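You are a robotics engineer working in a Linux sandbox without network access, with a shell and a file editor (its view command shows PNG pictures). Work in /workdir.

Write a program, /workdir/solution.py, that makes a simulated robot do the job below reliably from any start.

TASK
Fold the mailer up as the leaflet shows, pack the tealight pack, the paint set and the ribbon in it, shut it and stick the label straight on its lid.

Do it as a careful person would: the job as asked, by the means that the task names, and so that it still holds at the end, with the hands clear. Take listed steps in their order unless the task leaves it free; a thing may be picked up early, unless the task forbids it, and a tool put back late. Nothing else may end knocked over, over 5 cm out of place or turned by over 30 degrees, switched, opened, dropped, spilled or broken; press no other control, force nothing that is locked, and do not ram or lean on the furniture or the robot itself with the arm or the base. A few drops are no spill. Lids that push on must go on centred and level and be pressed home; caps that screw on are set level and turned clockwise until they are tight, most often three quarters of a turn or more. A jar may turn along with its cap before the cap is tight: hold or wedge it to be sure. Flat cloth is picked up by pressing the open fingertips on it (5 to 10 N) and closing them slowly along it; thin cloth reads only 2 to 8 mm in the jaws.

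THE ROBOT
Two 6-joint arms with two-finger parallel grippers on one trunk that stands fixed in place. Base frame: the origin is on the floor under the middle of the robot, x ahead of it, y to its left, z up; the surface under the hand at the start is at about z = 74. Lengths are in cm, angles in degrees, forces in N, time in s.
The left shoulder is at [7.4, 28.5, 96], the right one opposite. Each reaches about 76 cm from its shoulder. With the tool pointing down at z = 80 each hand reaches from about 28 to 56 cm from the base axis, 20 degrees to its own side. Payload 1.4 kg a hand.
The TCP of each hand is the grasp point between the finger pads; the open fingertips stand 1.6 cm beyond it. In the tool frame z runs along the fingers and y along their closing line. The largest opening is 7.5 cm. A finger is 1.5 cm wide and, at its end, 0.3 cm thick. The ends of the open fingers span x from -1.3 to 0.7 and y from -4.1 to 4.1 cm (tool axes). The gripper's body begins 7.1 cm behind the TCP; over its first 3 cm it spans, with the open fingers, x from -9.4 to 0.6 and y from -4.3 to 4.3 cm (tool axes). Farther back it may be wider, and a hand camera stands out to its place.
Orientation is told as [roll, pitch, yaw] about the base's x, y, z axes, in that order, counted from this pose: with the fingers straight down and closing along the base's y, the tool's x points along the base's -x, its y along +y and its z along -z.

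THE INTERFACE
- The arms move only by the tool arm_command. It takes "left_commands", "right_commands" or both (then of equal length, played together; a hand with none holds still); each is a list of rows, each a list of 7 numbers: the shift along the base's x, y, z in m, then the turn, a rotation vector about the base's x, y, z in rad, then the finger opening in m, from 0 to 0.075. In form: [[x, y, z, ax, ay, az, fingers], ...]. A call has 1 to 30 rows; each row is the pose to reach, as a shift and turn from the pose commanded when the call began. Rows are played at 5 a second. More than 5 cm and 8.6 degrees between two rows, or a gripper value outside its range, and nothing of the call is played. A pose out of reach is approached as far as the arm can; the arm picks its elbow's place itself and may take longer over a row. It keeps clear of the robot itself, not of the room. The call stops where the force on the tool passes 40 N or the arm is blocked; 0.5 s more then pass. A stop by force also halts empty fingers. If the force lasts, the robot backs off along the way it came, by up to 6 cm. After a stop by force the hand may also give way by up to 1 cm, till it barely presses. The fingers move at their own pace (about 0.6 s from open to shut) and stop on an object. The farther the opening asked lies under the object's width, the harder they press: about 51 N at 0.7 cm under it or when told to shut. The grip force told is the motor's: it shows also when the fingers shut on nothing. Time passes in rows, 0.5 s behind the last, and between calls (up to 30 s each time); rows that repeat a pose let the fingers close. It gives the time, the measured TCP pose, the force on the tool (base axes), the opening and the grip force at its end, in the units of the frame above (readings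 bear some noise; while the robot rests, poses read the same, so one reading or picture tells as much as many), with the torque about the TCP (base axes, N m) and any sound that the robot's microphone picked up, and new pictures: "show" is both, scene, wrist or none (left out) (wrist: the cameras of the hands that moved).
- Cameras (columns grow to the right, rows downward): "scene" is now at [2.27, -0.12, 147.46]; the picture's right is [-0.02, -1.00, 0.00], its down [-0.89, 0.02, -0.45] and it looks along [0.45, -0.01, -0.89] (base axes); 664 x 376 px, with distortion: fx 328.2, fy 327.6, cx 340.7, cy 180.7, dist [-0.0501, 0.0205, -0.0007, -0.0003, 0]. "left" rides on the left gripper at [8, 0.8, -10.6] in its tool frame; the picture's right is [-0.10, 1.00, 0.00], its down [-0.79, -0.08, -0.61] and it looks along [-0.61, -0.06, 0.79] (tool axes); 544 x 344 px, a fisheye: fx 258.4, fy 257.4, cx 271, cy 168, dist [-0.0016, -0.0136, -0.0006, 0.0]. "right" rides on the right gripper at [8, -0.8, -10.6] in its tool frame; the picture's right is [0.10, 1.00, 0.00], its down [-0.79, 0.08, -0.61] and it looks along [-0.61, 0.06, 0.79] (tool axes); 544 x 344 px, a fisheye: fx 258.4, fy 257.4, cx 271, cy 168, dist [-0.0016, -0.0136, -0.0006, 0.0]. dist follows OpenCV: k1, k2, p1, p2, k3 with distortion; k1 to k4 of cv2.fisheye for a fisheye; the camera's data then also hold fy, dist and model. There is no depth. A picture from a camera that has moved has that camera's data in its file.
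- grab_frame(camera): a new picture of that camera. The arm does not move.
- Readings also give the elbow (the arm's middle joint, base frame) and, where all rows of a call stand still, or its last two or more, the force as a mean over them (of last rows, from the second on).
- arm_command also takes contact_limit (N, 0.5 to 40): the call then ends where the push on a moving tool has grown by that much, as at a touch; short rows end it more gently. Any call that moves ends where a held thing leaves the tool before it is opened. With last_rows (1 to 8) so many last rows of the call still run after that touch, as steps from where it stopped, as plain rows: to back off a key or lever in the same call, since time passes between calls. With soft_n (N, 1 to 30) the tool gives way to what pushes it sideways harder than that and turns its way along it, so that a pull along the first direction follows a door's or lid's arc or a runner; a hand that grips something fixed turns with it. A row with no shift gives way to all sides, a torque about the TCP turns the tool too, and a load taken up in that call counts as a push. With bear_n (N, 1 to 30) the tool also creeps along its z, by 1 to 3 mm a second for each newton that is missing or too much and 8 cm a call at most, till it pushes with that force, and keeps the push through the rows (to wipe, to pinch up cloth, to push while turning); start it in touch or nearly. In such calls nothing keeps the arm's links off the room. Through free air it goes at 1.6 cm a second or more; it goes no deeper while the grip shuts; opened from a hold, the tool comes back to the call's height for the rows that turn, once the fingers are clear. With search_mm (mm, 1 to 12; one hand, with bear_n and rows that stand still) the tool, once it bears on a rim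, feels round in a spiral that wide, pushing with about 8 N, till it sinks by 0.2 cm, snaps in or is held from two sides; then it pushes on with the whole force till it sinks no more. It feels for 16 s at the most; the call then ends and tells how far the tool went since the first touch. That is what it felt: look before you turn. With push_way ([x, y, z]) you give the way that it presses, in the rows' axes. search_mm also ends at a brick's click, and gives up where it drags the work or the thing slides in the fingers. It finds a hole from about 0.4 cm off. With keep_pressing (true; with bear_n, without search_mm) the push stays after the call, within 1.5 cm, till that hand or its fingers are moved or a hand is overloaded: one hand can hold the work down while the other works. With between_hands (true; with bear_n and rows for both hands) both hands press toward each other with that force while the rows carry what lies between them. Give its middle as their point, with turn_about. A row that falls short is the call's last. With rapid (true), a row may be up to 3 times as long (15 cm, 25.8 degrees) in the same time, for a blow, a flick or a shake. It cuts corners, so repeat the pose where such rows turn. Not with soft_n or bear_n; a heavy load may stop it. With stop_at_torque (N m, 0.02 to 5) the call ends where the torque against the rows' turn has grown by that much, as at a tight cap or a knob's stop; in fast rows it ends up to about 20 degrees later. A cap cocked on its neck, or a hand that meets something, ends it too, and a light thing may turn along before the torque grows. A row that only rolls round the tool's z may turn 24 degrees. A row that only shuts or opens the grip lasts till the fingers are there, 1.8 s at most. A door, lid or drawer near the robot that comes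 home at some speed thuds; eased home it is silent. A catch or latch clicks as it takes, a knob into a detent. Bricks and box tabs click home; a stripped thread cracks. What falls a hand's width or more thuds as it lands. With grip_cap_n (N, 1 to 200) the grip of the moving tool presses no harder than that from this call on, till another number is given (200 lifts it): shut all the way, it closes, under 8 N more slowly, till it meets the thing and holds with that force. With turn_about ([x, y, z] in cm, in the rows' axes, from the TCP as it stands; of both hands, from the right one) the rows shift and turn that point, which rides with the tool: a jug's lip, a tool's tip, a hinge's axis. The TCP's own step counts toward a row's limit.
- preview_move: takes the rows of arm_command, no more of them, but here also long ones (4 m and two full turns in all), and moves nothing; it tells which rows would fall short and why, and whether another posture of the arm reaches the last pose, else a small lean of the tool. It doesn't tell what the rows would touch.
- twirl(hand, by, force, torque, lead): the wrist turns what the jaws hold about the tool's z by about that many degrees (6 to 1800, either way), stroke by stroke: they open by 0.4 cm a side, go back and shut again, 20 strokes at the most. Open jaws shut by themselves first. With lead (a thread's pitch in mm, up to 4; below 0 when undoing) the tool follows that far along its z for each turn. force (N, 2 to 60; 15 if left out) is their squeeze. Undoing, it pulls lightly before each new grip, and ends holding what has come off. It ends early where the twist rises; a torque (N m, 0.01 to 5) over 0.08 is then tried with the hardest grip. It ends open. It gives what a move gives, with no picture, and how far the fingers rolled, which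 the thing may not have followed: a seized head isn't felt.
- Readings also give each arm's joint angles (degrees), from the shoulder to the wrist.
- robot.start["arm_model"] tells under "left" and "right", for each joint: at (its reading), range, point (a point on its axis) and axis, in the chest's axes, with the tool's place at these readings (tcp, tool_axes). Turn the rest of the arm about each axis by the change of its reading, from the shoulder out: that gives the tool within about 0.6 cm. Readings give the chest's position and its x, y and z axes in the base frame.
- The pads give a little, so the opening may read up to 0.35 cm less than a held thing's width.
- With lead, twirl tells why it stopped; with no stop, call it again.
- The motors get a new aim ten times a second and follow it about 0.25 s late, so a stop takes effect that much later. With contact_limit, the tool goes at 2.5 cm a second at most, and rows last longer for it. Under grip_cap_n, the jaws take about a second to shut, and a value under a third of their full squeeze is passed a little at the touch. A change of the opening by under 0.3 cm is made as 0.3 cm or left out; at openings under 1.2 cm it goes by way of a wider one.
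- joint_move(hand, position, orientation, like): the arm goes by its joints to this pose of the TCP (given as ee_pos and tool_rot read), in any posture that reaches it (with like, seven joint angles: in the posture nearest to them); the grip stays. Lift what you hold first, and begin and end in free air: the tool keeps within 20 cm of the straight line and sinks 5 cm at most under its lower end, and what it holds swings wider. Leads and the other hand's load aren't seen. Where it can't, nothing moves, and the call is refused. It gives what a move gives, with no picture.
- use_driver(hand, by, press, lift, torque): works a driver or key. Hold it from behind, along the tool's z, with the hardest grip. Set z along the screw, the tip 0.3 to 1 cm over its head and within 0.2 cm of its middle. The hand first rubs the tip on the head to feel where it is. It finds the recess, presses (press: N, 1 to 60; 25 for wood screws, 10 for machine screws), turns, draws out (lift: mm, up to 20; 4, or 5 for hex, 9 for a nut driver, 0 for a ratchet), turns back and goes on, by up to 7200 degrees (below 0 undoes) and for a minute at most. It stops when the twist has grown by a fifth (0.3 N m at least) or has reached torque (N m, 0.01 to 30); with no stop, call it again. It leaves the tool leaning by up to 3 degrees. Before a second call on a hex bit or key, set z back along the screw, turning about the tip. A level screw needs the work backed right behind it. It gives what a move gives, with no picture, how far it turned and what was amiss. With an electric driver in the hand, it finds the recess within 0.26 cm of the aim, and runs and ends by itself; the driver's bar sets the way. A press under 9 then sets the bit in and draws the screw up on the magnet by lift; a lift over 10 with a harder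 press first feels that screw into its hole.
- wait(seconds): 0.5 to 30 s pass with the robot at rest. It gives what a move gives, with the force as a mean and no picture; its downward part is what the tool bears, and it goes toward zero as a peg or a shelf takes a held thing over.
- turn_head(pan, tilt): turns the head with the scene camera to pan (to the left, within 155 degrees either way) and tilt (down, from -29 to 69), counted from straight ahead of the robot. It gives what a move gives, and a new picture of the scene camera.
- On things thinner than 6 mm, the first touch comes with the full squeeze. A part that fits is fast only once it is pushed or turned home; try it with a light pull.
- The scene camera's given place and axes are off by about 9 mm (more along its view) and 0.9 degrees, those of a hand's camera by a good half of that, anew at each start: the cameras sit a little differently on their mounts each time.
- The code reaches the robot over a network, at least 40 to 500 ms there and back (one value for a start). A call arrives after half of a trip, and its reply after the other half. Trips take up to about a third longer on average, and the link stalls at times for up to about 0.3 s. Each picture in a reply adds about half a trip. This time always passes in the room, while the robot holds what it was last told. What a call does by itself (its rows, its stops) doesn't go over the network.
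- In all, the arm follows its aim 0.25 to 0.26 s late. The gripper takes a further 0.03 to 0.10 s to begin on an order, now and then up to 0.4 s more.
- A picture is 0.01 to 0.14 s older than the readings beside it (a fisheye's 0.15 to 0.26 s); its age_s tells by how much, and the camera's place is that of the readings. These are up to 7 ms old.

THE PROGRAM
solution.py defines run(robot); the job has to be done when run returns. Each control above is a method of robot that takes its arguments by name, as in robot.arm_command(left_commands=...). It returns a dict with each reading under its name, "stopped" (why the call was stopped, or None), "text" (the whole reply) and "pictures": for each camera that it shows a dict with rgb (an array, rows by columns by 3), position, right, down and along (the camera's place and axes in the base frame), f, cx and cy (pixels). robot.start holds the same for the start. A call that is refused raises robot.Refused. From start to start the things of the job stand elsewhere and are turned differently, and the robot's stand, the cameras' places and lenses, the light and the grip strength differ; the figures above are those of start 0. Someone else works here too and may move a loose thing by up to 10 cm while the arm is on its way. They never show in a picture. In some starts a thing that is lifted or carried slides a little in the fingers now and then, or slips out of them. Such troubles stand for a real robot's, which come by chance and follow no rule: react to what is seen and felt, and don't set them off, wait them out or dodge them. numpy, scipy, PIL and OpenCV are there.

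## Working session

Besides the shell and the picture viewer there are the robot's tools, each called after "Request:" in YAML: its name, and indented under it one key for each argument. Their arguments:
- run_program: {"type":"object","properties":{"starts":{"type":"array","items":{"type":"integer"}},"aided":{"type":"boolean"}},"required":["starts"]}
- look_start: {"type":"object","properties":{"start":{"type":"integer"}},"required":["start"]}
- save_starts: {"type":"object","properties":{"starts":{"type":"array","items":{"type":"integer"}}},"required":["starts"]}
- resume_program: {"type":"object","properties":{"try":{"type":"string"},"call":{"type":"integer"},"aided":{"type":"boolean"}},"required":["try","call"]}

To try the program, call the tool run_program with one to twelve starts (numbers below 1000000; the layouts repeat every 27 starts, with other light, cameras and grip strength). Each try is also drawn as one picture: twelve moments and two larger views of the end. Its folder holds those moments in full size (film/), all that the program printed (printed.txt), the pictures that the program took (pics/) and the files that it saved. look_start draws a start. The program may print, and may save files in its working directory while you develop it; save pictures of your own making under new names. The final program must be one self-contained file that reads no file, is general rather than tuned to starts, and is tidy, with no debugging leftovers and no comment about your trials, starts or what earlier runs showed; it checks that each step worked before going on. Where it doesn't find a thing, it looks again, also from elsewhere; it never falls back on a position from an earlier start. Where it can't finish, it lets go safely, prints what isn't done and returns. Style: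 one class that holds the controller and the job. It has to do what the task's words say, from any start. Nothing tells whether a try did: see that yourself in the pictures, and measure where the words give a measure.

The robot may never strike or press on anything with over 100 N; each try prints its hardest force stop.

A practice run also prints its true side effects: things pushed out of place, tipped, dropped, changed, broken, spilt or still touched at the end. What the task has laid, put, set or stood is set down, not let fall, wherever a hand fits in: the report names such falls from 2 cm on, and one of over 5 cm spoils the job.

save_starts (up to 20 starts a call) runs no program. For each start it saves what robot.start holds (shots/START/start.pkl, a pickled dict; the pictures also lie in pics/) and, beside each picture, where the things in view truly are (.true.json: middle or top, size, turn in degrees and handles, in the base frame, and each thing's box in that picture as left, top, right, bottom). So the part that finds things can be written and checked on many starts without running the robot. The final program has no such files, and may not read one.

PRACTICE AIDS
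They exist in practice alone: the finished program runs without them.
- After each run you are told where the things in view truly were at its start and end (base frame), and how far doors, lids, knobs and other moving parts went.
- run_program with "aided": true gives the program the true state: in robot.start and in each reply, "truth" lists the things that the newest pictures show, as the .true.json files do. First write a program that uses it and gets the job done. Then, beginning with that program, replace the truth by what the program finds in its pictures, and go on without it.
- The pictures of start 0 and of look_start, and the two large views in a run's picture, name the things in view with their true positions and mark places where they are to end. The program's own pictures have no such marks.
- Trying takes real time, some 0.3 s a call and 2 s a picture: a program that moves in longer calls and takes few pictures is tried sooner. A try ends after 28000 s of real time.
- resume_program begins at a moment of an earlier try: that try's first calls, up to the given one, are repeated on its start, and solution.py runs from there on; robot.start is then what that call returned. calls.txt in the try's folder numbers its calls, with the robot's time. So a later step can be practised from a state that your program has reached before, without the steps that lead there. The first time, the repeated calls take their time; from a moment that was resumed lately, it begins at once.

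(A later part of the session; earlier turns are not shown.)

```bash
cd /workdir && ls && wc -l core.py dev.py exp*.py && cat core.py
```

```text
cal1.py
cal2.py
cal3.py
cal4.py
core.py
dev.py
dry.py
exp.py
exp_ear.py
exp_left.py
exp_roll.py
exp_side.py
fit0.py
geo.py
kin.py
lay.py
mk.sh
mont.py
off.py
opt.py
out.sh
pics
runs
shots
snaps.py
solution.py
st
start0
t1.py
tips.py
tools.py
view
  494 core.py
  166 dev.py
   12 exp.py
   23 exp_ear.py
   21 exp_left.py
   21 exp_roll.py
   17 exp_side.py
  754 total
import re
from types import SimpleNamespace

import cv2
import numpy as np
from scipy.ndimage import map_coordinates
from scipy.optimize import least_squares
from scipy.spatial.transform import Rotation

HANDS = ("left", "right")
SIDE = {"left": 1, "right": -1}
JOINTS = [0, 1, 3, 4, 5, 6]
DOWN = np.diag([-1.0, 1.0, -1.0])
TIP = np.array([0.0, 0.0, 1.6])
WRIST = np.array([4.4, 0.0, 16.63])
UPPER_ARM, FOREARM = 26.4, np.hypot(6, 24.5)
TIP_CORNERS = np.array([[0.67, 3.95, 1.6], [0.67, -3.95, 1.6]])
FRICTION = np.array([0.17, 0.68, 0.45, 0.3, 0.35, 0.33])
STIFFNESS = np.array([80.0, 80.0, 80.0, 10.0, 10.0, 10.0])
TABLE = 74.0
CARD = 0.29

HALF_OUTLINE = np.array([
    (-11.85, 1.0), (-11.85, 9.45), (-11.6, 9.5), (-11.6, 12.2), (-10.3, 14.6), (-5.65, 14.6), (-5.65, 16.1),
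    (-5.3, 16.4), (-5.1, 22.9), (5.1, 22.9), (5.3, 16.4), (5.65, 16.1), (5.65, 14.6), (10.3, 14.6), (11.7, 12.2),
    (11.7, 9.45), (12.2, 8.7), (13.2, 10.8), (15, 12.7), (17.5, 13.8), (20.5, 13.8), (22.6, 8.62), (23, 8.2),
    (27, 8.2), (28.1, 7.6), (28.55, 6.4), (28.55, 0)])
OUTLINE = np.vstack([HALF_OUTLINE, (HALF_OUTLINE * [1, -1])[::-1]])



def box_corners(u0, u1, half):
    return [(u0, -half), (u1, -half), (u1, half), (u0, half)]


# name: parent, a point of the crease, the way from the crease to the free edge, corners in the flat blank
PANELS = {
    "base": (None, (0, 0), (0, 0), box_corners(-5.62, 5.62, 9.82)),
    "F": ("base", (-5.62, 0), (-1, 0), box_corners(-11.85, -5.62, 9.45)),
    "B": ("base", (5.62, 0), (1, 0), box_corners(5.62, 11.93, 9.45)),
    "L": ("B", (11.93, 0), (1, 0), box_corners(11.93, 22.95, 8.62)),
    "T": ("L", (22.95, 0), (1, 0), [(22.95, -8.2), (27, -8.2), (28.1, -7.6), (28.55, -6.4), (28.55, 6.4), (28.1, 7.6),
                                    (27, 8.2), (22.95, 8.2)])}
for prefix, side in (("l", 1), ("r", -1)):
    for name, parent, corners in (
            ("fe", "F", [(-5.9, 9.45), (-5.9, 14.6), (-10.3, 14.6), (-11.6, 12.2), (-11.6, 9.45)]),
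            ("be", "B", [(5.9, 9.45), (5.9, 14.6), (10.3, 14.6), (11.7, 12.2), (11.7, 9.45)]),
            ("w", "L", [(12.2, 8.62), (13.2, 10.8), (15, 12.7), (17.5, 13.8), (20.5, 13.8), (22.6, 8.62)]),
            ("o", "base", [(-5.65, 9.82), (-5.65, 16.14), (5.65, 16.14), (5.65, 9.82)]),
            ("t", prefix + "o", [(-5.5, 16.14), (-5.3, 16.83), (5.3, 16.83), (5.5, 16.14)]),
            ("i", prefix + "t", [(-5.3, 16.83), (-5.1, 22.9), (5.1, 22.9), (5.3, 16.83)])):
        PANELS[prefix + name] = (parent, (0, side * corners[0][1]), (0, side), np.array(corners) * [1, side])


class Failed(Exception):
    pass


def sin(angle):
    return np.sin(np.radians(angle))


def cos(angle):
    return np.cos(np.radians(angle))


def acos(value):
    return np.degrees(np.arccos(np.clip(value, -1, 1)))


def atan(y, x):
    return np.degrees(np.arctan2(y, x))


def turn(vector):
    """Rotation matrix of a rotation vector in degrees."""
    return cv2.Rodrigues(np.radians(np.asarray(vector, float)))[0]


def turn_of(matrix):
    """Rotation vector in degrees of a rotation matrix."""
    return Rotation.from_matrix(matrix).as_rotvec(degrees=True)


def rpy(roll, pitch, yaw):
    return turn([0, 0, yaw]) @ turn([0, pitch, 0]) @ turn([roll, 0, 0]) @ DOWN


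class Job:
    def __init__(self, robot):
        self.robot = robot
        self.reply = robot.start
        self.arms = {hand: self.make_arm(hand) for hand in HANDS}
        self.scene_error = np.zeros(6)
        self.box = None

    # ---------------------------------------------------------------- kinematics

    def make_arm(self, hand):
        side = SIDE[hand]
        arm = SimpleNamespace(
            hand=hand, limits=np.array(self.robot.start["arm_model"][hand]["range"])[JOINTS],
            points=np.array([[6, 0, 91.9], [8, 0, 96], [8, 0, 122.4], [2, 0, 146.9], [2, 0, 154.29], [2, 0, 154.29]])
            + [0, 30 * side, 0], axes=np.array([[0, 0, -side], *[[0, 1, 0]] * 3, [-side, 0, 0], [0, 1, 0]], float),
            error=np.zeros(21), lag=np.array([-FRICTION, FRICTION]), way=np.zeros(6),
            grip=min(self.reply[hand + "_grip_width"], 7.5), push=np.zeros(6), bias=np.zeros(6))
        arm.sent = np.array(self.reply[hand + "_ee_pos"]), rpy(*self.reply[hand + "_tool_rot"])
        arm.q = self.solve(arm, *arm.sent)[0]
        return arm

    @staticmethod
    def fk(arm, q):
        """TCP, tool axes, joint points and joint axes as the motors read them."""
        rot, shift, points, axes = np.eye(3), np.zeros(3), [], []
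        for point, axis, angle in zip(arm.points, arm.axes, q):
            points.append(rot @ point + shift)
            axes.append(rot @ axis)
            rot = rot @ turn(axis * angle)
            shift = points[-1] - rot @ point
        rot = rot @ turn([90 * SIDE[arm.hand], 0, 0])
        return points[-1] + rot @ WRIST, rot, np.array(points), np.array(axes)

    @staticmethod
    def solve(arm, tcp, rot):
        """Joint readings for a pose of the TCP, and the centimetres of reach that are left."""
        side, wrist = SIDE[arm.hand], tcp - rot @ WRIST - [6, 30 * SIDE[arm.hand], 96]
        swing = atan(wrist[1], wrist[0])
        rot = turn([0, 0, -swing]) @ rot
        pitch, bend = atan(rot[0, 2], rot[2, 2]) % 360, acos(-side * rot[1, 2])
        out, up = np.hypot(*wrist[:2]) - 2 - 7.39 * sin(pitch), wrist[2] - 7.39 * cos(pitch)
        elbow = acos((out ** 2 + up ** 2 - UPPER_ARM ** 2 - FOREARM ** 2) / (2 * UPPER_ARM * FOREARM))
        shoulder = atan(out, up) - atan(FOREARM * sin(elbow), UPPER_ARM + FOREARM * cos(elbow))
        elbow += atan(6, 24.5)
        x = turn([side * bend, 0, 0]) @ turn([0, -pitch, 0]) @ rot[:, 0]
        return (np.array([-side * swing, shoulder, elbow, pitch - shoulder - elbow, bend, atan(-x[2], x[0])]),
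                UPPER_ARM + FOREARM - np.hypot(out, up))

    def true_pose(self, arm, q, error=None):
        """Where the fingertips truly are at these joint readings."""
        error = arm.error if error is None else error
        tcp, rot = self.fk(arm, q + error[:6])[:2]
        mount = turn(error[9:12])
        rot = mount @ rot
        return arm.points[0] + mount @ (tcp - arm.points[0]) + error[6:9] + rot @ (TIP + error[18:21]), rot

    def ik(self, arm, tip, rot):
        """Joint readings that truly put the fingertips at this pose, and about how many cm it is within reach."""
        error = arm.error
        mount = turn(error[9:12])
        tcp = arm.points[0] + mount.T @ (tip - rot @ (TIP + error[18:21]) - error[6:9] - arm.points[0])
        q, slack = self.solve(arm, tcp, mount.T @ rot)
        q -= error[:6]
        return q, min(slack, np.minimum(q - arm.limits[:, 0], arm.limits[:, 1] - q).min() / 4)

    def margin(self, hand, tip, rot):
        return self.ik(self.arms[hand], np.asarray(tip, float), rot)[1]

    def read_joints(self, hand, reply=None):
        reply = reply or self.reply
        return self.solve(self.arms[hand], np.array(reply[hand + "_ee_pos"]), rpy(*reply[hand + "_tool_rot"]))[0]

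    def where(self, hand):
        return self.true_pose(self.arms[hand], self.read_joints(hand))

    def aim(self, hand):
        return self.true_pose(self.arms[hand], self.arms[hand].q)

    # ---------------------------------------------------------------- motion

    def command_for(self, arm):
        """The pose to command so that the soft joints come to arm.q and push with arm.push."""
        at, rot, points, axes = self.fk(arm, arm.q)
        torque = np.cross(axes, (at + rot @ TIP - points) / 100) @ arm.push[:3] + axes @ arm.push[3:] / 100
        lag = arm.lag[0] + (arm.lag[1] - arm.lag[0]) * (arm.way + 1) / 2
        q = arm.q + lag + arm.bias + np.degrees(torque / STIFFNESS)
        return self.fk(arm, np.clip(q, arm.limits[:, 0] + 0.5, arm.limits[:, 1] - 0.5))[:2]

    def leg(self, arm, goal, step):
        """The rows that a waypoint needs, and the joint readings along the way to it."""
        tip, rot = self.true_pose(arm, arm.q)
        shift, spin = np.asarray(goal.get("tip", tip)) - tip, turn_of(goal.get("rot", rot) @ rot.T)
        pace, first = goal.get("step", step), arm.q

        def straight(part):
            q, margin = self.ik(arm, tip + part * shift, turn(part * spin) @ rot)
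            if margin < 0:
                raise Failed(f"the {arm.hand} hand can't reach {np.round(tip + part * shift)} {margin:.1f} {q.round()}")
            return q

        last = straight(1)
        rows = max(goal.get("rows", 1), np.linalg.norm(shift) / pace, np.linalg.norm(spin) / min(6.0, 4 * pace))
        if goal.get("free"):
            return max(rows, abs(last - first).max() / 7), lambda part: first + part * (last - first)
        return rows, straight

    def move(self, step=2.5, rest=1, **paths):
        """Moves one or both hands through waypoints: dicts with tip, rot, grip and push, each optional."""
        options = {key: paths.pop(key) for key in list(paths) if key not in HANDS}
        paths = {hand: path if isinstance(path, list) else [path] for hand, path in paths.items()}
        rows = {hand: [] for hand in paths}
        for index in range(max(map(len, paths.values()))):
            legs, count = {}, 1
            for hand, path in paths.items():
                arm, goal = self.arms[hand], path[index] if index < len(path) else {}
                needed, joints = self.leg(arm, goal, step)
                extra = np.r_[goal.get("push", arm.push), 0, 0, 0][:6] - arm.push
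                legs[hand] = joints, arm.push, extra, arm.grip, goal.get("grip", arm.grip) - arm.grip
                count = max(count, needed, np.linalg.norm(extra[:3]) / 2.5)
            count = int(np.ceil(count - 0.01))
            for part in np.arange(1, count + 1) / count:
                for hand, (joints, push, extra, grip, wider) in legs.items():
                    arm, q = self.arms[hand], joints(part)
                    arm.way = np.clip(arm.way + (q - arm.q) / 0.1, -1, 1)
                    arm.q, arm.push, arm.grip = q, push + part * extra, grip + part * wider
                    rows[hand].append((*self.command_for(arm), arm.grip))
        return self.play({hand: poses + poses[-1:] * rest for hand, poses in rows.items()}, **options)

    def play(self, rows, **options):
        while len(next(iter(rows.values()))):
            rows, commands = self.in_short_steps(rows), {}
            for hand, poses in rows.items():
                arm = self.arms[hand]
                origin, axes = arm.sent
                commands[hand + "_commands"] = [
                    [*((tcp - origin) / 100), *np.radians(turn_of(rot @ axes.T)), min(max(grip, 0), 7.5) / 100]
                    for tcp, rot, grip in poses[:30]]
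                arm.sent = poses[:30][-1][:2]
            self.reply = self.robot.arm_command(**commands, **options)
            stop, done = self.reply["stopped"], 30
            if stop:
                print("STOP", self.reply["text"][:300])
                for hand in rows:
                    self.arms[hand].sent = np.array(self.reply[hand + "_ee_pos"]), rpy(*self.reply[hand + "_tool_rot"])
                if "left the tool" not in stop:
                    raise Failed(stop)
                done = max(int(re.search(r"row (\d+)", stop).group(1)) - 1, 0)
            elif "short" in self.reply["text"]:
                raise Failed(f"{[l for l in self.reply['text'].splitlines() if 'short' in l]}")
            rows = {hand: poses[done:] for hand, poses in rows.items()}
        return self.reply

    def in_short_steps(self, rows):
        """Puts further rows between those that lie farther apart than a row can go."""
        last, short = {hand: self.arms[hand].sent for hand in rows}, {hand: [] for hand in rows}
        for poses in zip(*rows.values()):
            steps = [(tcp - last[hand][0], turn_of(rot @ last[hand][1].T)) for hand, (tcp, rot, _) in zip(rows, poses)]
            count = 1 + int(max(max(np.linalg.norm(shift) / 4.8, np.linalg.norm(spin) / 8.2) for shift, spin in steps))
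            for hand, (shift, spin), pose in zip(rows, steps, poses):
                short[hand] += [(last[hand][0] + shift * part, turn(spin * part) @ last[hand][1], pose[2])
                                for part in np.arange(1, count + 1) / count]
                last[hand] = pose
        return {hand: poses for hand, poses in short.items()}

    def settle(self, *hands, tolerance=0.1, tries=3):
        """In free air: learns how far each joint trails and takes out what is left of the miss."""
        for _ in range(tries):
            rows = {}
            for hand in hands:
                arm = self.arms[hand]
                if np.linalg.norm(self.where(hand)[0] - self.aim(hand)[0]) < tolerance:
                    continue
                for joint, miss in enumerate(arm.q - self.read_joints(hand)):
                    if abs(arm.way[joint]) == 1 and abs(miss) < 1.5:
                        arm.lag[int(arm.way[joint] > 0), joint] += miss
                    if abs(miss) > 0.06:
                        arm.way[joint] = np.sign(miss)
                rows[hand] = [(*self.command_for(arm), arm.grip)] * 2
            if not rows:
                break
            self.play(rows)

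    # ---------------------------------------------------------------- cameras

    @staticmethod
    def project(camera, points):
        x, y, z = np.moveaxis((np.asarray(points, float) - camera.position) @ camera.axes, -1, 0)
        k = camera.dist
        if camera.fisheye:
            radius = np.hypot(x, y) + 1e-12
            angle = np.arctan2(radius, z)
            t = angle * angle
            scale = angle * (1 + t * (k[0] + t * (k[1] + t * (k[2] + t * k[3])))) / radius
            a, b = x * scale, y * scale
        else:
            a, b = x / np.maximum(z, 1e-3), y / np.maximum(z, 1e-3)
            t = np.minimum(a * a + b * b, 2.5)
            scale = 1 + t * (k[0] + t * (k[1] + t * k[4]))
            a, b = (a * scale + 2 * k[2] * a * b + k[3] * (t + 2 * a * a),
                    b * scale + k[2] * (t + 2 * b * b) + 2 * k[3] * a * b)
        return np.stack([a, b], -1) * camera.focal + camera.centre

    @staticmethod
    def shifted(camera, error):
        return SimpleNamespace(**{**vars(camera), "position": camera.position + error[:3],
                                  "axes": turn(error[3:]) @ camera.axes})

    def hand_camera(self, arm, camera, error):
        tip, rot = self.true_pose(arm, camera.q, error)
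        return tip + rot @ (camera.mount[0] + error[12:15]), rot @ turn(error[15:18]) @ camera.mount[1]

    def camera(self, name, reply):
        """The picture of that camera with the place where it truly was."""
        shot = reply["pictures"][name]
        axes = Rotation.from_matrix(np.array([shot["right"], shot["down"], shot["along"]]).T).as_matrix()
        camera = SimpleNamespace(
            name=name, rgb=shot["rgb"], position=np.array(shot["position"]), axes=axes, dist=shot["dist"],
            fisheye=shot["model"] == "fisheye", focal=np.array([shot["f"], shot["fy"]]),
            centre=np.array([shot["cx"], shot["cy"]]))
        if name == "scene":
            return self.shifted(camera, self.scene_error)
        arm = self.arms[name]
        camera.q = self.read_joints(name, reply)
        tcp, rot = self.fk(arm, camera.q)[:2]
        camera.mount = rot.T @ (camera.position - tcp) - TIP, rot.T @ axes
        camera.position, camera.axes = self.hand_camera(arm, camera, arm.error)
        return camera

    def look(self, name):
        shot = self.robot.grab_frame(camera=name)
        return self.camera(name, {**self.reply, **shot})

    @staticmethod
    def sample(image, pixels):
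        return map_coordinates(image.astype(np.float32), [pixels[..., 1], pixels[..., 0]], order=1)

    @staticmethod
    def card_colours(camera):
        """Masks of the pink card and the wood, and a picture that is bright on the card."""
        red, green, blue = np.moveaxis(cv2.GaussianBlur(camera.rgb.astype(np.float32), (0, 0), 0.7) + 4, -1, 0)
        tint, lit = np.log(red * blue / green ** 2), red + green + blue > 180
        return lit & (tint > 0.18) & (tint < 0.9), lit & (tint < 0.05) & (red > 1.2 * blue), red + blue - 2 * green

    # ---------------------------------------------------------------- the flat blank and calibration

    def at(self, points, box=None):
        """Base-frame place of points in the mailer's frame (toward the lid, to the left, up from the table)."""
        x, y, yaw = self.box if box is None else box
        return np.asarray(points, float) @ turn([0, 0, yaw]).T + [x, y, TABLE]

    @staticmethod
    def folded(name, points, angles):
        """Mailer-frame place of points of a panel, given as in the flat blank with their height over its middle."""
        points = np.asarray(points, float)
        while name != "base":
            parent, (u, v), (du, dv), _ = PANELS[name]
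            if angles.get(name):
                points = (points - [u, v, 0]) @ turn(np.array([dv, -du, 0]) * angles[name]).T + [u, v, 0]
            name = parent
        return points + [0, 0, CARD / 2]

    @staticmethod
    def outline_points():
        points, normals = [], []
        for a, b in zip(OUTLINE[:-1], OUTLINE[1:]):
            length = np.linalg.norm(b - a)
            count = int(length / 0.5) if length > 0.8 else 0
            for part in (np.arange(count) + 0.5) / max(count, 1):
                points.append([*(a + (b - a) * part), CARD])
                normals.append([(a - b)[1] / length, (b - a)[0] / length, 0])
        return np.array(points), np.array(normals)

    def find_blank(self, camera):
        pink = self.card_colours(camera)[0]
        x, y = np.meshgrid(np.arange(-10, 110, 0.5), np.arange(-75, 75, 0.5), indexing="ij")
        plan = self.sample(pink, self.project(camera, np.stack([x, y, np.full_like(x, TABLE + CARD)], -1)))
        best = (0, None)
        for yaw in range(-180, 180, 3):
            shape = np.zeros((129, 129), np.float32)
            corners = OUTLINE @ turn([0, 0, yaw])[:2, :2].T * 2 + 64
            cv2.fillPoly(shape, [np.round(corners[:, ::-1]).astype(np.int32)], 1)
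            _, score, _, (column, row) = cv2.minMaxLoc(cv2.matchTemplate(plan, shape, cv2.TM_CCOEFF_NORMED))
            if score > best[0]:
                best = score, np.array([x[row + 64, 0], y[0, column + 64], yaw])
        return best[1] if best[0] > 0.75 else None

    def camera_from_blank(self, camera, box, reach=4.0):
        """Where the camera is if the flat blank lies at box, with the weight of that estimate, or None."""
        points, normals = self.outline_points()
        pink, wood, bright = self.card_colours(camera)
        score = pink.astype(np.float32) - wood
        edge, inner, outer = (self.at(points + gap * normals, box) for gap in (0, -0.7, 0.7))
        tangents = self.at(points + 0.05 * np.cross(normals, [0, 0, 1]), box)
        shifts = np.arange(-reach, reach + 0.1, 0.6)
        guesses = [np.array([x, y, 0, 0, 0, yaw]) for x in shifts for y in shifts for yaw in (-4, 0, 4)]

        def overlap(error):
            moved = self.shifted(camera, error)
            inside, outside = self.sample(score, self.project(moved, np.stack([inner[::2], outer[::2]])))
            return inside.sum() - outside.sum()

        error = max(guesses, key=overlap)
        for span in (12, 8, 5, 3, 3):
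            moved = self.shifted(camera, error)
            pixels = self.project(moved, edge)
            across = (self.project(moved, tangents) - pixels)[:, ::-1] * [1, -1]
            across /= np.linalg.norm(across, axis=1)[:, None]
            across *= np.sign(((self.project(moved, outer) - pixels) * across).sum(1))[:, None]
            lines = pixels[:, None] + np.arange(-span - 3, span + 3.01, 0.25)[:, None] * across[:, None]
            profile = self.sample(bright, lines)
            drop = (profile[:, :-6] - profile[:, 6:])[:, 9:-9]
            index, each = drop.argmax(1) + 12, np.arange(len(lines))
            good = ((self.sample(pink, lines[each, index - 10]) > 0.9) & (drop.max(1) > 10)
                    & (self.sample(wood, lines[each, index + 12]) > 0.5))
            if good.sum() < 80:
                return None
            seen = lines[each, index][good]

            def misses(error):
                return ((self.project(self.shifted(camera, error), edge[good]) - seen) * across[good]).sum(1)

            fit = least_squares(misses, error, loss="soft_l1", f_scale=0.5)
            error = fit.x
        if np.median(abs(fit.fun)) > 0.8:
            return None
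        spread = 2.0 * np.linalg.inv(fit.jac.T @ fit.jac) + np.diag([0.06] * 3 + [0.15] * 3) ** 2
        return self.shifted(camera, error), np.linalg.cholesky(np.linalg.inv(spread)).T

    def find_fingertips(self, cameras):
        """Pixels of the open fingers' tips, which stand dark in every picture of a hand's camera."""
        image = cv2.GaussianBlur(np.median([c.rgb.max(2) for c in cameras], 0).astype(np.float32), (0, 0), 0.6)
        mounted = SimpleNamespace(**{**vars(cameras[0]), "position": cameras[0].mount[0] + TIP,
                                     "axes": cameras[0].mount[1]})
        found = []
        for left, top in self.project(mounted, TIP_CORNERS).astype(int) - 28:
            window = image[top:top + 70, left:left + 56]
            labels = cv2.connectedComponents((window < np.percentile(window, 12) + 45).astype(np.uint8))[1]
            rows, columns = np.nonzero(labels == np.bincount(labels[-1])[1:].argmax() + 1)
            point = np.array([columns[rows <= rows.min() + 1].mean(), rows.min()])
            line = point + np.arange(-4, 4.01, 0.1)[:, None] * [0, 1]
            profile = self.sample(window, line)
            point = line[np.argmax(profile < (profile[:10].mean() + profile[-10:].mean()) / 2)]
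            line = point + [0, 1.5] + np.arange(-5, 5.01, 0.25)[:, None] * [1, 0]
            profile = self.sample(window, line)
            weight = np.clip(min(profile[0], profile[-1]) - profile - 10, 1e-6, None)
            found.append([left + weight @ line[:, 0] / weight.sum(), top + point[1]])
        return mounted, np.array(found)

    def survey_poses(self, hand, count=8):
        """Well-reached poses, as unlike as may be, from which that hand's camera sees the blank."""
        arm, side, random = self.arms[hand], SIDE[hand], np.random.default_rng(0)
        poses, joints = [], []
        while len(poses) < 60:
            roll, pitch, yaw, u, v, height = random.uniform([-30, -35, 0, -9, -10, 6], [30, 10, 100, 10, 14, 15])
            tip, rot = self.at([u, side * v, height]), rpy(roll, pitch, -side * yaw)
            sight = rot @ [-0.35, 0, 0.94]
            eye = tip + rot @ [8, 0, -12.2]
            target = eye + sight * (TABLE - eye[2]) / sight[2]
            wrist = tip + rot @ [-4.4, 0, -18]
            if (np.linalg.norm(target - self.at([3, 0, 0])) < 14 and min(eye[0], wrist[0]) > 23 and eye[2] > TABLE + 14
                    and self.margin(hand, tip, rot) > 2):
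                poses.append((tip, rot))
                joints.append(self.ik(arm, tip, rot)[0] / [10, 15, 20, 20, 20, 30])
        chosen = [0]
        while len(chosen) < count:
            apart = np.linalg.norm(np.array(joints)[:, None] - np.array(joints)[chosen], axis=2).min(1)
            chosen.append(int(apart.argmax()))
        return [poses[index] for index in sorted(chosen, key=lambda index: joints[index][0])]

    def calibrate(self, scene, views):
        """Fits both arms, the cameras' mounts and the blank's place to pictures of the blank."""
        guess = self.box
        fixes = {hand: [fix for fix in (self.camera_from_blank(c, guess) for c in views[hand]) if fix]
                 for hand in HANDS}
        scene_fix = self.camera_from_blank(scene, guess)
        if scene_fix is None or min(map(len, fixes.values())) < 4:
            return False
        tips = {hand: self.find_fingertips(views[hand]) for hand in HANDS}
        spread = np.r_[0.6, 0.8, 0.8, 2, 2, 2.5, [0.5] * 3, [0.7] * 3, [0.35] * 3, [0.4] * 3, [0.1] * 3]

        def placed(camera, change):
            spin, centre = turn([0, 0, change[2]]), np.r_[guess[:2], 0]
            return spin @ (camera.position - centre) + centre + [*change[:2], 0], spin @ camera.axes, spin

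        def gap(position, axes, camera, change):
            seen, seen_axes, spin = placed(camera, change)
            return np.r_[spin.T @ (position - seen), spin.T @ np.degrees(cv2.Rodrigues(axes @ seen_axes.T)[0].ravel())]

        def misses(x):
            out = [gap(scene.position, scene.axes, scene_fix[0], x[42:]) / ([0.8] * 3 + [0.9] * 3)]
            for hand, error in zip(HANDS, (x[:21], x[21:42])):
                out += [weight @ gap(*self.hand_camera(self.arms[hand], seen, error), seen, x[42:])
                        for seen, weight in fixes[hand]]
                mounted, pixels = tips[hand]
                out += [(self.project(self.shifted(mounted, error[12:18]), TIP_CORNERS) - pixels).ravel() / 0.5,
                        error / spread]
            return np.concatenate(out)

        fit = least_squares(misses, np.zeros(45), loss="soft_l1", f_scale=2.0, ftol=1e-4)
        self.arms["left"].error, self.arms["right"].error = fit.x[:21], fit.x[21:42]
        self.box = guess + fit.x[42:]
        position, axes, _ = placed(scene_fix[0], fit.x[42:])
        self.scene_error = np.r_[position - scene.position, turn_of(axes @ scene.axes.T)]
        self.dbg = fit, fixes, tips
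        return True
```

```bash
cd /workdir && cat dev.py && cat exp_left.py && cat dry.py mk.sh out.sh off.py
```

```text
import pickle, os, time
from PIL import Image
np.set_printoptions(suppress=True, linewidth=170, precision=2)
SHORT = {'front wall':'F','back wall':'B','lid':'L','tuck flap':'T','left front ear':'lfe','right front ear':'rfe','left back ear':'lbe','right back ear':'rbe','left outer wall':'lo','right outer wall':'ro','left wall top':'lt','right wall top':'rt','left inner wall':'li','right inner wall':'ri','left lid wing':'lw','right lid wing':'rw'}
class Counted:
    def __init__(s, robot, n=0): s._r = robot; s.n = n; s.start = robot.start; s.Refused = robot.Refused; s.truth = robot.start.get('truth')
    def __getattr__(s, name):
        f = getattr(s._r, name)
        def call(**k):
            o = f(**k)
            s.n += 1
            if o.get('truth'): s.truth = o['truth']
            return o
        return call
class Dev(Job):
    shots = 0; show = HANDS
    def __init__(s, robot, state=None):
        if state is None: super().__init__(Counted(robot))
        else:
            st = pickle.load(open(state, 'rb')); s.__dict__.update(st['job']); s.robot = Counted(robot, st['n']); s.reply = robot.start
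            for a in s.arms.values(): a.push = np.r_[a.push, 0, 0, 0][:6]; a.bias = getattr(a, 'bias', np.zeros(6)); n = s.make_arm(a.hand); a.points, a.axes = n.points, n.axes
    def save(s, name):
        pickle.dump(dict(n=s.robot.n, job={k: v for k, v in s.__dict__.items() if k not in ('robot', 'reply', 'dbg')}), open(name + '.pkl', 'wb'))
        print('CHECKPOINT', name, 'call', s.robot.n, 't', s.reply['time_s'])
    def local(s, p): return (np.asarray(p) - [s.box[0], s.box[1], TABLE]) @ turn([0, 0, s.box[2]])
    def tell(s, tag=''):
        T = {t['name']: t for t in s.robot.truth or []}
        out = ' '.join(f"{SHORT[n[7:]]}={t['now']:.0f}" for n, t in sorted(T.items()) if n[7:] in SHORT and abs(t['now']) > 0.5)
        m = T.get('mailer', {})
        hands = ' '.join(f"{h[0].upper()}{s.local(s.where(h)[0]).round(2).tolist()} F{np.array(s.reply[h + '_wrist_force']).round().astype(int).tolist()} g{s.reply[h + '_grip_width']:.1f}".replace(', ', ',') for h in s.show)
        snd = [l for l in s.reply['text'].split('\n') if 'sound' in l or 'click' in l or 'thud' in l or 'heard' in l]
        print(f"[{s.robot.n}] {tag}: {out} | {' '.join(map(str, [*m.get('centre', []), m.get('yaw'), m.get('tilt')]))} | {hands}", *snd)
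    def snap(s, tag, *names):
        for name in names or ('scene',):
            c = s.look(name); s.shots += 1
            pickle.dump((c, s.box, s.robot.truth, {h: (s.read_joints(h), s.where(h), s.reply[h + '_grip_width']) for h in HANDS}), open(f'snap_{s.robot.n:03d}_{s.shots:03d}_{tag}_{name}.pkl', 'wb'))
        s.tell(tag)
        return c
    def R(s, roll=0, pitch=0, yaw=0): return turn([0, 0, s.box[2] + yaw]) @ turn([0, pitch, 0]) @ turn([roll, 0, 0]) @ DOWN
    def park(s, *hands):
        s.move(step=4, **{h: dict(tip=[30, 42 * SIDE[h], 96], rot=rpy(0, 0, 0)) for h in hands})
    def survey(s):
        s.park(*HANDS)
        s.reply = s.robot.turn_head(pan=0, tilt=60)
        scene = s.camera('scene', s.reply); s.box = s.find_blank(scene); views = {}
        for h in HANDS:
            views[h] = []; sd = SIDE[h]
            for tip, rot in s.survey_poses(h):
                s.move(step=3.5, rest=2, show='wrist', **{h: dict(tip=tip, rot=rot)})
                views[h].append(s.camera(h, s.reply))
            s.park(h)
        print('calibrated', s.calibrate(scene, views), s.box, [len(f) for f in s.dbg[1].values()], abs(s.dbg[0].fun).max())
    def F(s, z, x):
        z = np.array(z, float) / np.linalg.norm(z); x = np.array(x, float) - z * (z @ x); x /= np.linalg.norm(x)
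        return turn([0, 0, s.box[2]]) @ np.array([x, np.cross(z, x), z]).T
    def ang(s, key):
        return next((t['now'] for t in s.robot.truth if SHORT.get(t['name'][7:]) == key), None)
    def V(s, v): return turn([0, 0, s.box[2]]) @ np.array(v, float)
    def W(s, tip, force, point, torque=(0, 0, 0)):
        f = s.V(force); return np.r_[f, np.cross(s.at(point) - tip, f) + s.V(torque)]
    def servo(s, hand, gain=.8):
        a = s.arms[hand]; a.bias = np.clip(a.bias + gain * (a.q - s.read_joints(hand)), -8, 8)
def sin(a): return np.sin(np.radians(a))
def cos(a): return np.cos(np.radians(a))

def run(robot):
    try: exp(robot)
    except Exception:
        import traceback; print(traceback.format_exc()[-700:])
    print('\n' * 3000)


UP = np.array([0, 0, 1.])
class Fold(Dev):
    def locate(s):
        P, Q = [], []
        for t in s.robot.truth:
            k = SHORT.get(t['name'][7:])
            if k in ('F', 'B', 'lo', 'ro'): P.append([*PANELS[k][1]]); Q.append(t['pivot'][:2])
            if t['name'] == 'mailer': P.append([0, 0]); Q.append(t['centre'][:2]); yaw = t['yaw'] + 90
        ax = [np.degrees(np.arctan2(t['axis'][1], t['axis'][0])) - np.degrees(np.arctan2(-PANELS[SHORT[t['name'][7:]]][2][0], PANELS[SHORT[t['name'][7:]]][2][1]))
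              for t in s.robot.truth if SHORT.get(t['name'][7:]) in ('F', 'B', 'lo', 'ro', 'L', 'lt', 'rt')]
        yaw = np.mean([(a + 180) % 360 - 180 for a in ax]) if ax else s.box[2]
        s.box = np.r_[(np.array(Q) - np.array(P) @ turn([0, 0, yaw])[:2, :2].T).mean(0), yaw]
        s.angles = {**getattr(s, 'angles', {}), **{SHORT[t['name'][7:]]: t['now'] for t in s.robot.truth if t['name'][7:] in SHORT}}
    def crease(s, name, hand, station):
        _, c, d, corners = PANELS[name]; d = np.array([*d, 0.]); along = np.array([0, -SIDE[hand], 0.]) if d[0] else np.array([1., 0, 0])
        c = np.array([*c, CARD / 2]); width = (np.array(corners) @ d[:2]).max() - c @ d
        return c + abs(along) * station, d, along, width
    def straddle_pose(s, name, hand, station, lean, a, back=.5, extra=0, dz=0, P=0, M=0, H=0, **k):
        c, d, l, w = s.crease(name, hand, station)
        p, m = d * cos(a) + UP * sin(a), UP * cos(a) - d * sin(a); R = s.F(-m * cos(lean) + l * sin(lean), -l); A = c - d * back + UP * (CARD / 2 + dz)
        tip = s.at(A + p * (w + back + extra) / 2) - .65 * R[:, 0]
        return dict(tip=tip, rot=R, push=s.W(tip, -H * d - P * UP, A, M * np.cross(d, UP)), **k)
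    def straddle(s, name, hand, station, lean, top, back=.5, P=15, M=15, cap=7, steps=None):
        pose = lambda a, **k: s.straddle_pose(name, hand, station, lean, a, back, **k)
        gap = s.crease(name, hand, station)[3] + back; extra = min(7.5 - gap, 1.0); a0 = -np.degrees(CARD / (gap + extra))
        mv = lambda path, **k: s.move(**{hand: path}, **k)
        mv([pose(a0, extra=extra, dz=8, grip=gap + extra), pose(a0, extra=extra, dz=1.2)]); s.settle(hand)
        mv([pose(a0, extra=extra, dz=-.25, step=.7), pose(a0, extra=extra, P=P)]); s.tell('press')
        mv({**pose(a0, P=P), 'grip': 0}, rest=5, grip_cap_n=cap); s.tell('shut')
        for part in steps or [range(3, top + 1, 5)]:
            mv([pose(a, P=P, M=M * min(1, (a + 3) / 12), H=3) for a in part]); s.tell('a%d' % part[-1])
        mv([pose(part[-1], P=5, grip=7.5, rows=2), pose(part[-1], dz=.5)], rest=2); mv(pose(part[-1], dz=5)); s.snap('lifted', hand)
    def pinch_pose(s, name, hand, station, lean, a, r=3, off=0, P=0, M=0, **k):
        c, d, l, w = s.crease(name, hand, station)
        p, m = d * cos(a) + UP * sin(a), UP * cos(a) - d * sin(a); tip = s.at(c + p * (w - r) + m * off)
        return dict(tip=tip, rot=s.F(-p * cos(lean) + l * sin(lean), -l), push=s.W(tip, -P * UP, c, M * np.cross(d, UP)), **k)
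    def lean(s, hand, yaw, out, back):
        sd = SIDE[hand]
        return turn([0, 0, s.box[2]]) @ turn([-sd * out, -back, 0]) @ turn([0, 0, -sd * yaw]) @ DOWN
    def poke(s, name, u, v, angles, rot, gap=.9, force=0, **k):
        p = s.folded(name, [(u, v, -gap), (u, v, 1 - gap)], angles)
        return dict(tip=s.at(p[0]), rot=rot, push=s.V(force * (p[1] - p[0])), **k)
    def rolled(s, hand, w, angle):
        T = turn(s.V([-SIDE[hand] * angle, 0, 0])); c = s.at([0, 14.6 * SIDE[hand], 0])
        return {**w, 'tip': c + T @ (w['tip'] - c), 'rot': T @ w['rot']}
    def fork(s, hand, b, push=1):
        sd = SIDE[hand]; I = lambda *v: np.interp(b, [25, 60, 90, 120, 150], v)
        d = I(9.3, 9.3, 9.3, 8.5, 7.5); R = s.lean(hand, I(10, 40, 70, 95, 120), I(70, 66, 62, 60, 60), I(15, 10, 0, 0, 0)); g = I(7.5, 6, 4.5, 4, 3.5)
        w = s.poke('L', 5.62 + d, 6.3 * sd, {'B': b}, R, gap=I(1.3, 1, .5, .3, .3), force=push * .6 * (.406 * b + 7) / d, grip=g)
        w['tip'] = w['tip'] - sd * R[:, 1] * g / 2 - .5 * R[:, 0]
        return w
    def lidpush(s, hand, b, push=1):
        sd = SIDE[hand]; I = lambda *v: np.interp(b, [35, 60, 90, 120, 150], v)
        d = I(9.3, 9.3, 9.3, 8, 6.5); R = s.lean(hand, 0, I(70, 70, 66, 55, 42), I(12, 5, 0, 0, 5))
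        return s.poke('L', 5.62 + d, I(7, 7, 6.5, 6, 6) * sd, {'B': b}, R, gap=I(1.3, 1, .8, .5, .3), force=push * .6 * (.406 * b + 7) / d, grip=0)
    def roller(s, hand, o, ti, out, back=22, g=0, r=4, gap=.4, f=1, u=-.5):
        sd = SIDE[hand]; p = hand[0]; R = s.lean(hand, 0, out, back)
        w = s.poke(p + 'i', u, sd * (16.83 + r), {p + 'o': o, p + 't': ti / 2, p + 'i': ti / 2}, R, gap=gap, force=f, grip=g)
        w['tip'] = w['tip'] + sd * R[:, 1] * (g / 2)
        return w
    def earpush(s, hand, e, B, o, g=0, f=0, r=3.2, n=3.5, gap=.7):
        sd = SIDE[hand]; R = s.lean(hand, *o)
        w = s.poke(hand[0] + 'be', 5.62 + r, sd * (9.45 + n), {'B': B, hand[0] + 'be': e}, R, gap=gap, force=f, grip=g)
        w['tip'] = w['tip'] + sd * R[:, 1] * (g / 2)
        return w
    def wallpush(s, hand, b, f=0, d=5.3):
        sd = SIDE[hand]; I = lambda *v: np.interp(b, [60, 90, 120, 150, 165], v)
        R = s.lean(hand, 0, I(60, 58, 50, 35, 25), I(15, 12, 10, 5, 0))
        return s.poke('B', 5.62 + d, 6 * sd, {'B': b}, R, gap=I(1, .8, .5, .3, .2), force=f, grip=0)
    def backear(s, hand, e, f=0, B=88):
        sd = SIDE[hand]; p = hand[0]; I = lambda *v: np.interp(e, [-55, -25, 5, 35, 65, 90, 115, 140, 165], v)
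        R = s.lean(hand, I(0, 0, -10, -15, -20, -20, 0, 40, 62), I(55, 55, 52, 48, 48, 46, 34, 20, 20), I(0, 0, 0, 3, 14, 27, 34, 37, 37))
        return s.poke(p + 'be', 5.62 + np.interp(e, [0, 50, 100, 165], [.9, 1.8, 1.6, 1.2]), sd * (9.45 + 3.6), {'B': B, p + 'be': e}, R, gap=np.interp(e, [-30, 60, 150], [1.2, .9, .6]), force=f, grip=0)
    def ear1(s, hand, e, f=0):
        sd = SIDE[hand]; p = hand[0]; I = lambda *v: np.interp(e, [-25, 5, 50, 90], v)
        R = s.lean(hand, I(0, -10, -15, -15), I(55, 52, 52, 56), I(0, 0, 3, 8))
        return s.poke(p + 'be', 5.62 + I(1.1, 1.2, 1.8, 2.4), sd * (9.45 + 3.8), {'B': 89, p + 'be': e}, R, gap=I(1.2, 1.1, 1, .9), force=f, grip=0)
    def ear2(s, hand, e, f=0):
        sd = SIDE[hand]; p = hand[0]; I = lambda *v: np.interp(e, [20, 60, 90, 120, 150, 170], v)
        R = s.lean(hand, 100, I(30, 28, 25, 22, 20, 20), I(28, 25, 22, 22, 22, 22))
        return s.poke(p + 'be', 5.62 + I(3.4, 3.4, 3.2, 2.8, 2.2, 2), sd * (9.45 + 3.8), {'B': I(88, 88, 86, 82, 79, 78), p + 'be': e}, R, gap=I(1.5, 1.7, 1.6, 1.0, .5, .4), force=f, grip=0)
    def wall_hold(s, hand, z=2.2, P=0, g=0, box=None, **k):
        yaw = 0 if box is None else box[2] - s.box[2]
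        return dict(tip=s.at([0, 9.47 * SIDE[hand], z], box), rot=turn([0, 0, yaw]) @ s.lean(hand, 0, 0, 22), grip=g, push=[0, 0, -P], **k)
    def tipped(s, hand, w, angle):
        T = turn(s.V([-SIDE[hand] * angle, 0, 0])); c = s.at([0, 9.97 * SIDE[hand], 0])
        return {**w, 'tip': c + T @ (w['tip'] - c), 'rot': T @ w['rot']}
    def frontear(s, hand, e, f=0):
        sd = SIDE[hand]; p = hand[0]
        return s.poke(p + 'fe', -8.62, sd * 12.95, {'F': 90, p + 'fe': e}, s.lean(hand, 90, 25, 0), gap=np.interp(e, [90, 150], [.9, .5]), force=f, grip=0)
    def rl(s, hand, o, ti, ou, g, gap, f, r=4.3): return {**s.roller(hand, o, ti, ou, g=g, gap=gap, f=f, r=r), 'step': 1.2}
def out(w, d, **k): return {**w, 'tip': w['tip'] - d * w['rot'][:, 2], 'push': [0, 0, 0], **k}
KEYS = ((45, 25, 45, 0, .8, .8), (70, 40, 35, 0, .6, 1.2), (88, 55, 25, 2, .4, 1.6), (90, 80, 20, 6, .3, 2), (90, 105, 15, 5.8, .3, 2), (90, 130, 10, 4.6, .3, 1))
def exp(robot):
    j = Fold(robot, '/workdir/st/sq1.pkl'); j.locate()
    j.move(right=j.wall_hold('right', 1, g=3)); j.move(right=j.wall_hold('right', g=3)); j.settle('right'); j.move(right=j.wall_hold('right'), rest=2)
    w = j.pinch_pose('F', 'left', 6, 30, 90, grip=2.5); j.move(left=[w, out(w, 8)]); j.snap('swapped')
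    new = np.array([40.5, -5, 0]); j.move(right=[j.wall_hold('right', 2.8), j.wall_hold('right', 2.8, box=new), j.wall_hold('right', P=10, box=new)], rest=2); j.box = new; j.snap('moved'); j.locate(); print(j.box)
    fe = lambda e, f=0: j.frontear('left', e, f); j.show = ['left']
    j.move(left=[out(fe(-25), 9), fe(-25)]); j.tell('fe in')
    for part in (range(0, 91, 15), range(105, 171, 13)): j.move(left=[fe(e, 1 + e / 70) for e in part], rest=2); j.snap('fe')
    j.move(left=[fe(e) for e in (150, 130, 110, 90, 70)] + [out(fe(70), 9)]); j.snap('fe off'); j.locate()
    e1 = lambda e, f=0: j.ear1('left', e, f); e2 = lambda e, f=0: j.ear2('left', e, f)
    w = {**e1(-25), 'tip': j.at([10.8, 13, 1.5])}; j.move(left=[{**out(w, 10), 'tip': j.at([3, 22, 12])}, out(w, 8), w] + [e1(e, .5 + e / 70) for e in (-20, 5, 25, 45, 65, 85)], rest=2); j.snap('e1')
    j.move(left=[e1(60), e1(30), out(e1(25), 9), out(e2(20), 9), e2(20)]); j.tell('e2 in')
    for part in ((40, 60, 75, 90), (105, 120), (135, 150)):
        j.move(left=[e2(e, 1 + e / 70) for e in part], rest=2); j.snap('ear%d' % part[-1])
    j.move(left=[e2(e) for e in (130, 110, 90, 70)] + [out(e2(70), 8)]); j.snap('ear', 'scene'); j.locate(); j.save('lears')
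    w = j.roller('left', 20, 12, 50, gap=1, f=0)
    j.move(right=[j.tipped('right', j.wall_hold('right', P=3), a) for a in (7, 14)], left=[{**out(w, 10), 'tip': j.at([-3, 30, 16])}, out(w, 7)]); j.snap('lift')
    j.move(left=w); j.move(right=[j.tipped('right', j.wall_hold('right', P=5), 7), j.wall_hold('right', P=10)]); j.tell('down')
    for k in KEYS: j.move(left=j.rl('left', *k), rest=1, grip_cap_n=200); j.tell('r%d_%d' % k[:2])
    j.move(left=[j.wall_hold('left', 2.2, 3, g=3.8), j.wall_hold('left', 1.2, 3, g=3.8)], rest=2); j.tell('low')
    j.move(left=j.wall_hold('left', 1.2, 2), rest=4); j.tell('squeeze'); j.move(left=j.wall_hold('left', 1.2, 0, g=3), rest=2); j.snap('open'); j.locate(); j.save('box')
"""Dry run of exp.py on an ideal robot without physics."""
import sys,builtins
from off import *
class Dry:
    Refused=Exception
    def __init__(s,n=5):
        s.start=dict(pickle.load(open(f'/workdir/shots/{n}/start.pkl','rb'))); s.start['truth']=[]; s.pose=None; s.t=0
    def arm_command(s,**k):
        r=dict(s.start,stopped=None,text='')
        for h in HANDS:
            a=J[0].arms[h]; t,R=Job.fk(a,a.q)[:2]; r[h+'_ee_pos']=t; e=Rotation.from_matrix(R@DOWN).as_euler('xyz',degrees=True); r[h+'_tool_rot']=e; r[h+'_grip_width']=a.grip
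            s.t+=len(k.get(h+'_commands',[]))*.1
        return r
    def grab_frame(s,camera): return s.start
J=[]; _i=Dev.__init__
def init(s,*a): _i(s,*a); J.append(s)
Dev.__init__=init; Dev.snap=Dev.tell=Dev.save=lambda *a,**k:None; Fold.locate=lambda s:None; Dev.ang=lambda s,k:getattr(s,'angles',{}).get(k,60)
exec(open('/workdir/exp.py').read())
r=Dry(); exp(r); print('dry ok, calls',J[0].robot.n)
#!/bin/sh
cat core.py dev.py ${1:-exp.py} > solution.py
#!/bin/sh
R=$(ls -d runs/* | tail -1); echo $R; grep . $R/printed.txt | sed -E "s/[lr](fe|be|w|o|t|i)=-?1 //g" | cut -c1-${1:-260}
import pickle,sys,types
src=open('/workdir/core.py').read()+open('/workdir/dev.py').read()
exec(src)
class FakeRobot:
    Refused=Exception
    def __init__(s,start): s.start=start
def offline(state='st/cal5.pkl',start=5):
    return Fold(FakeRobot(pickle.load(open(f'/workdir/shots/{start}/start.pkl','rb'))),state)
```

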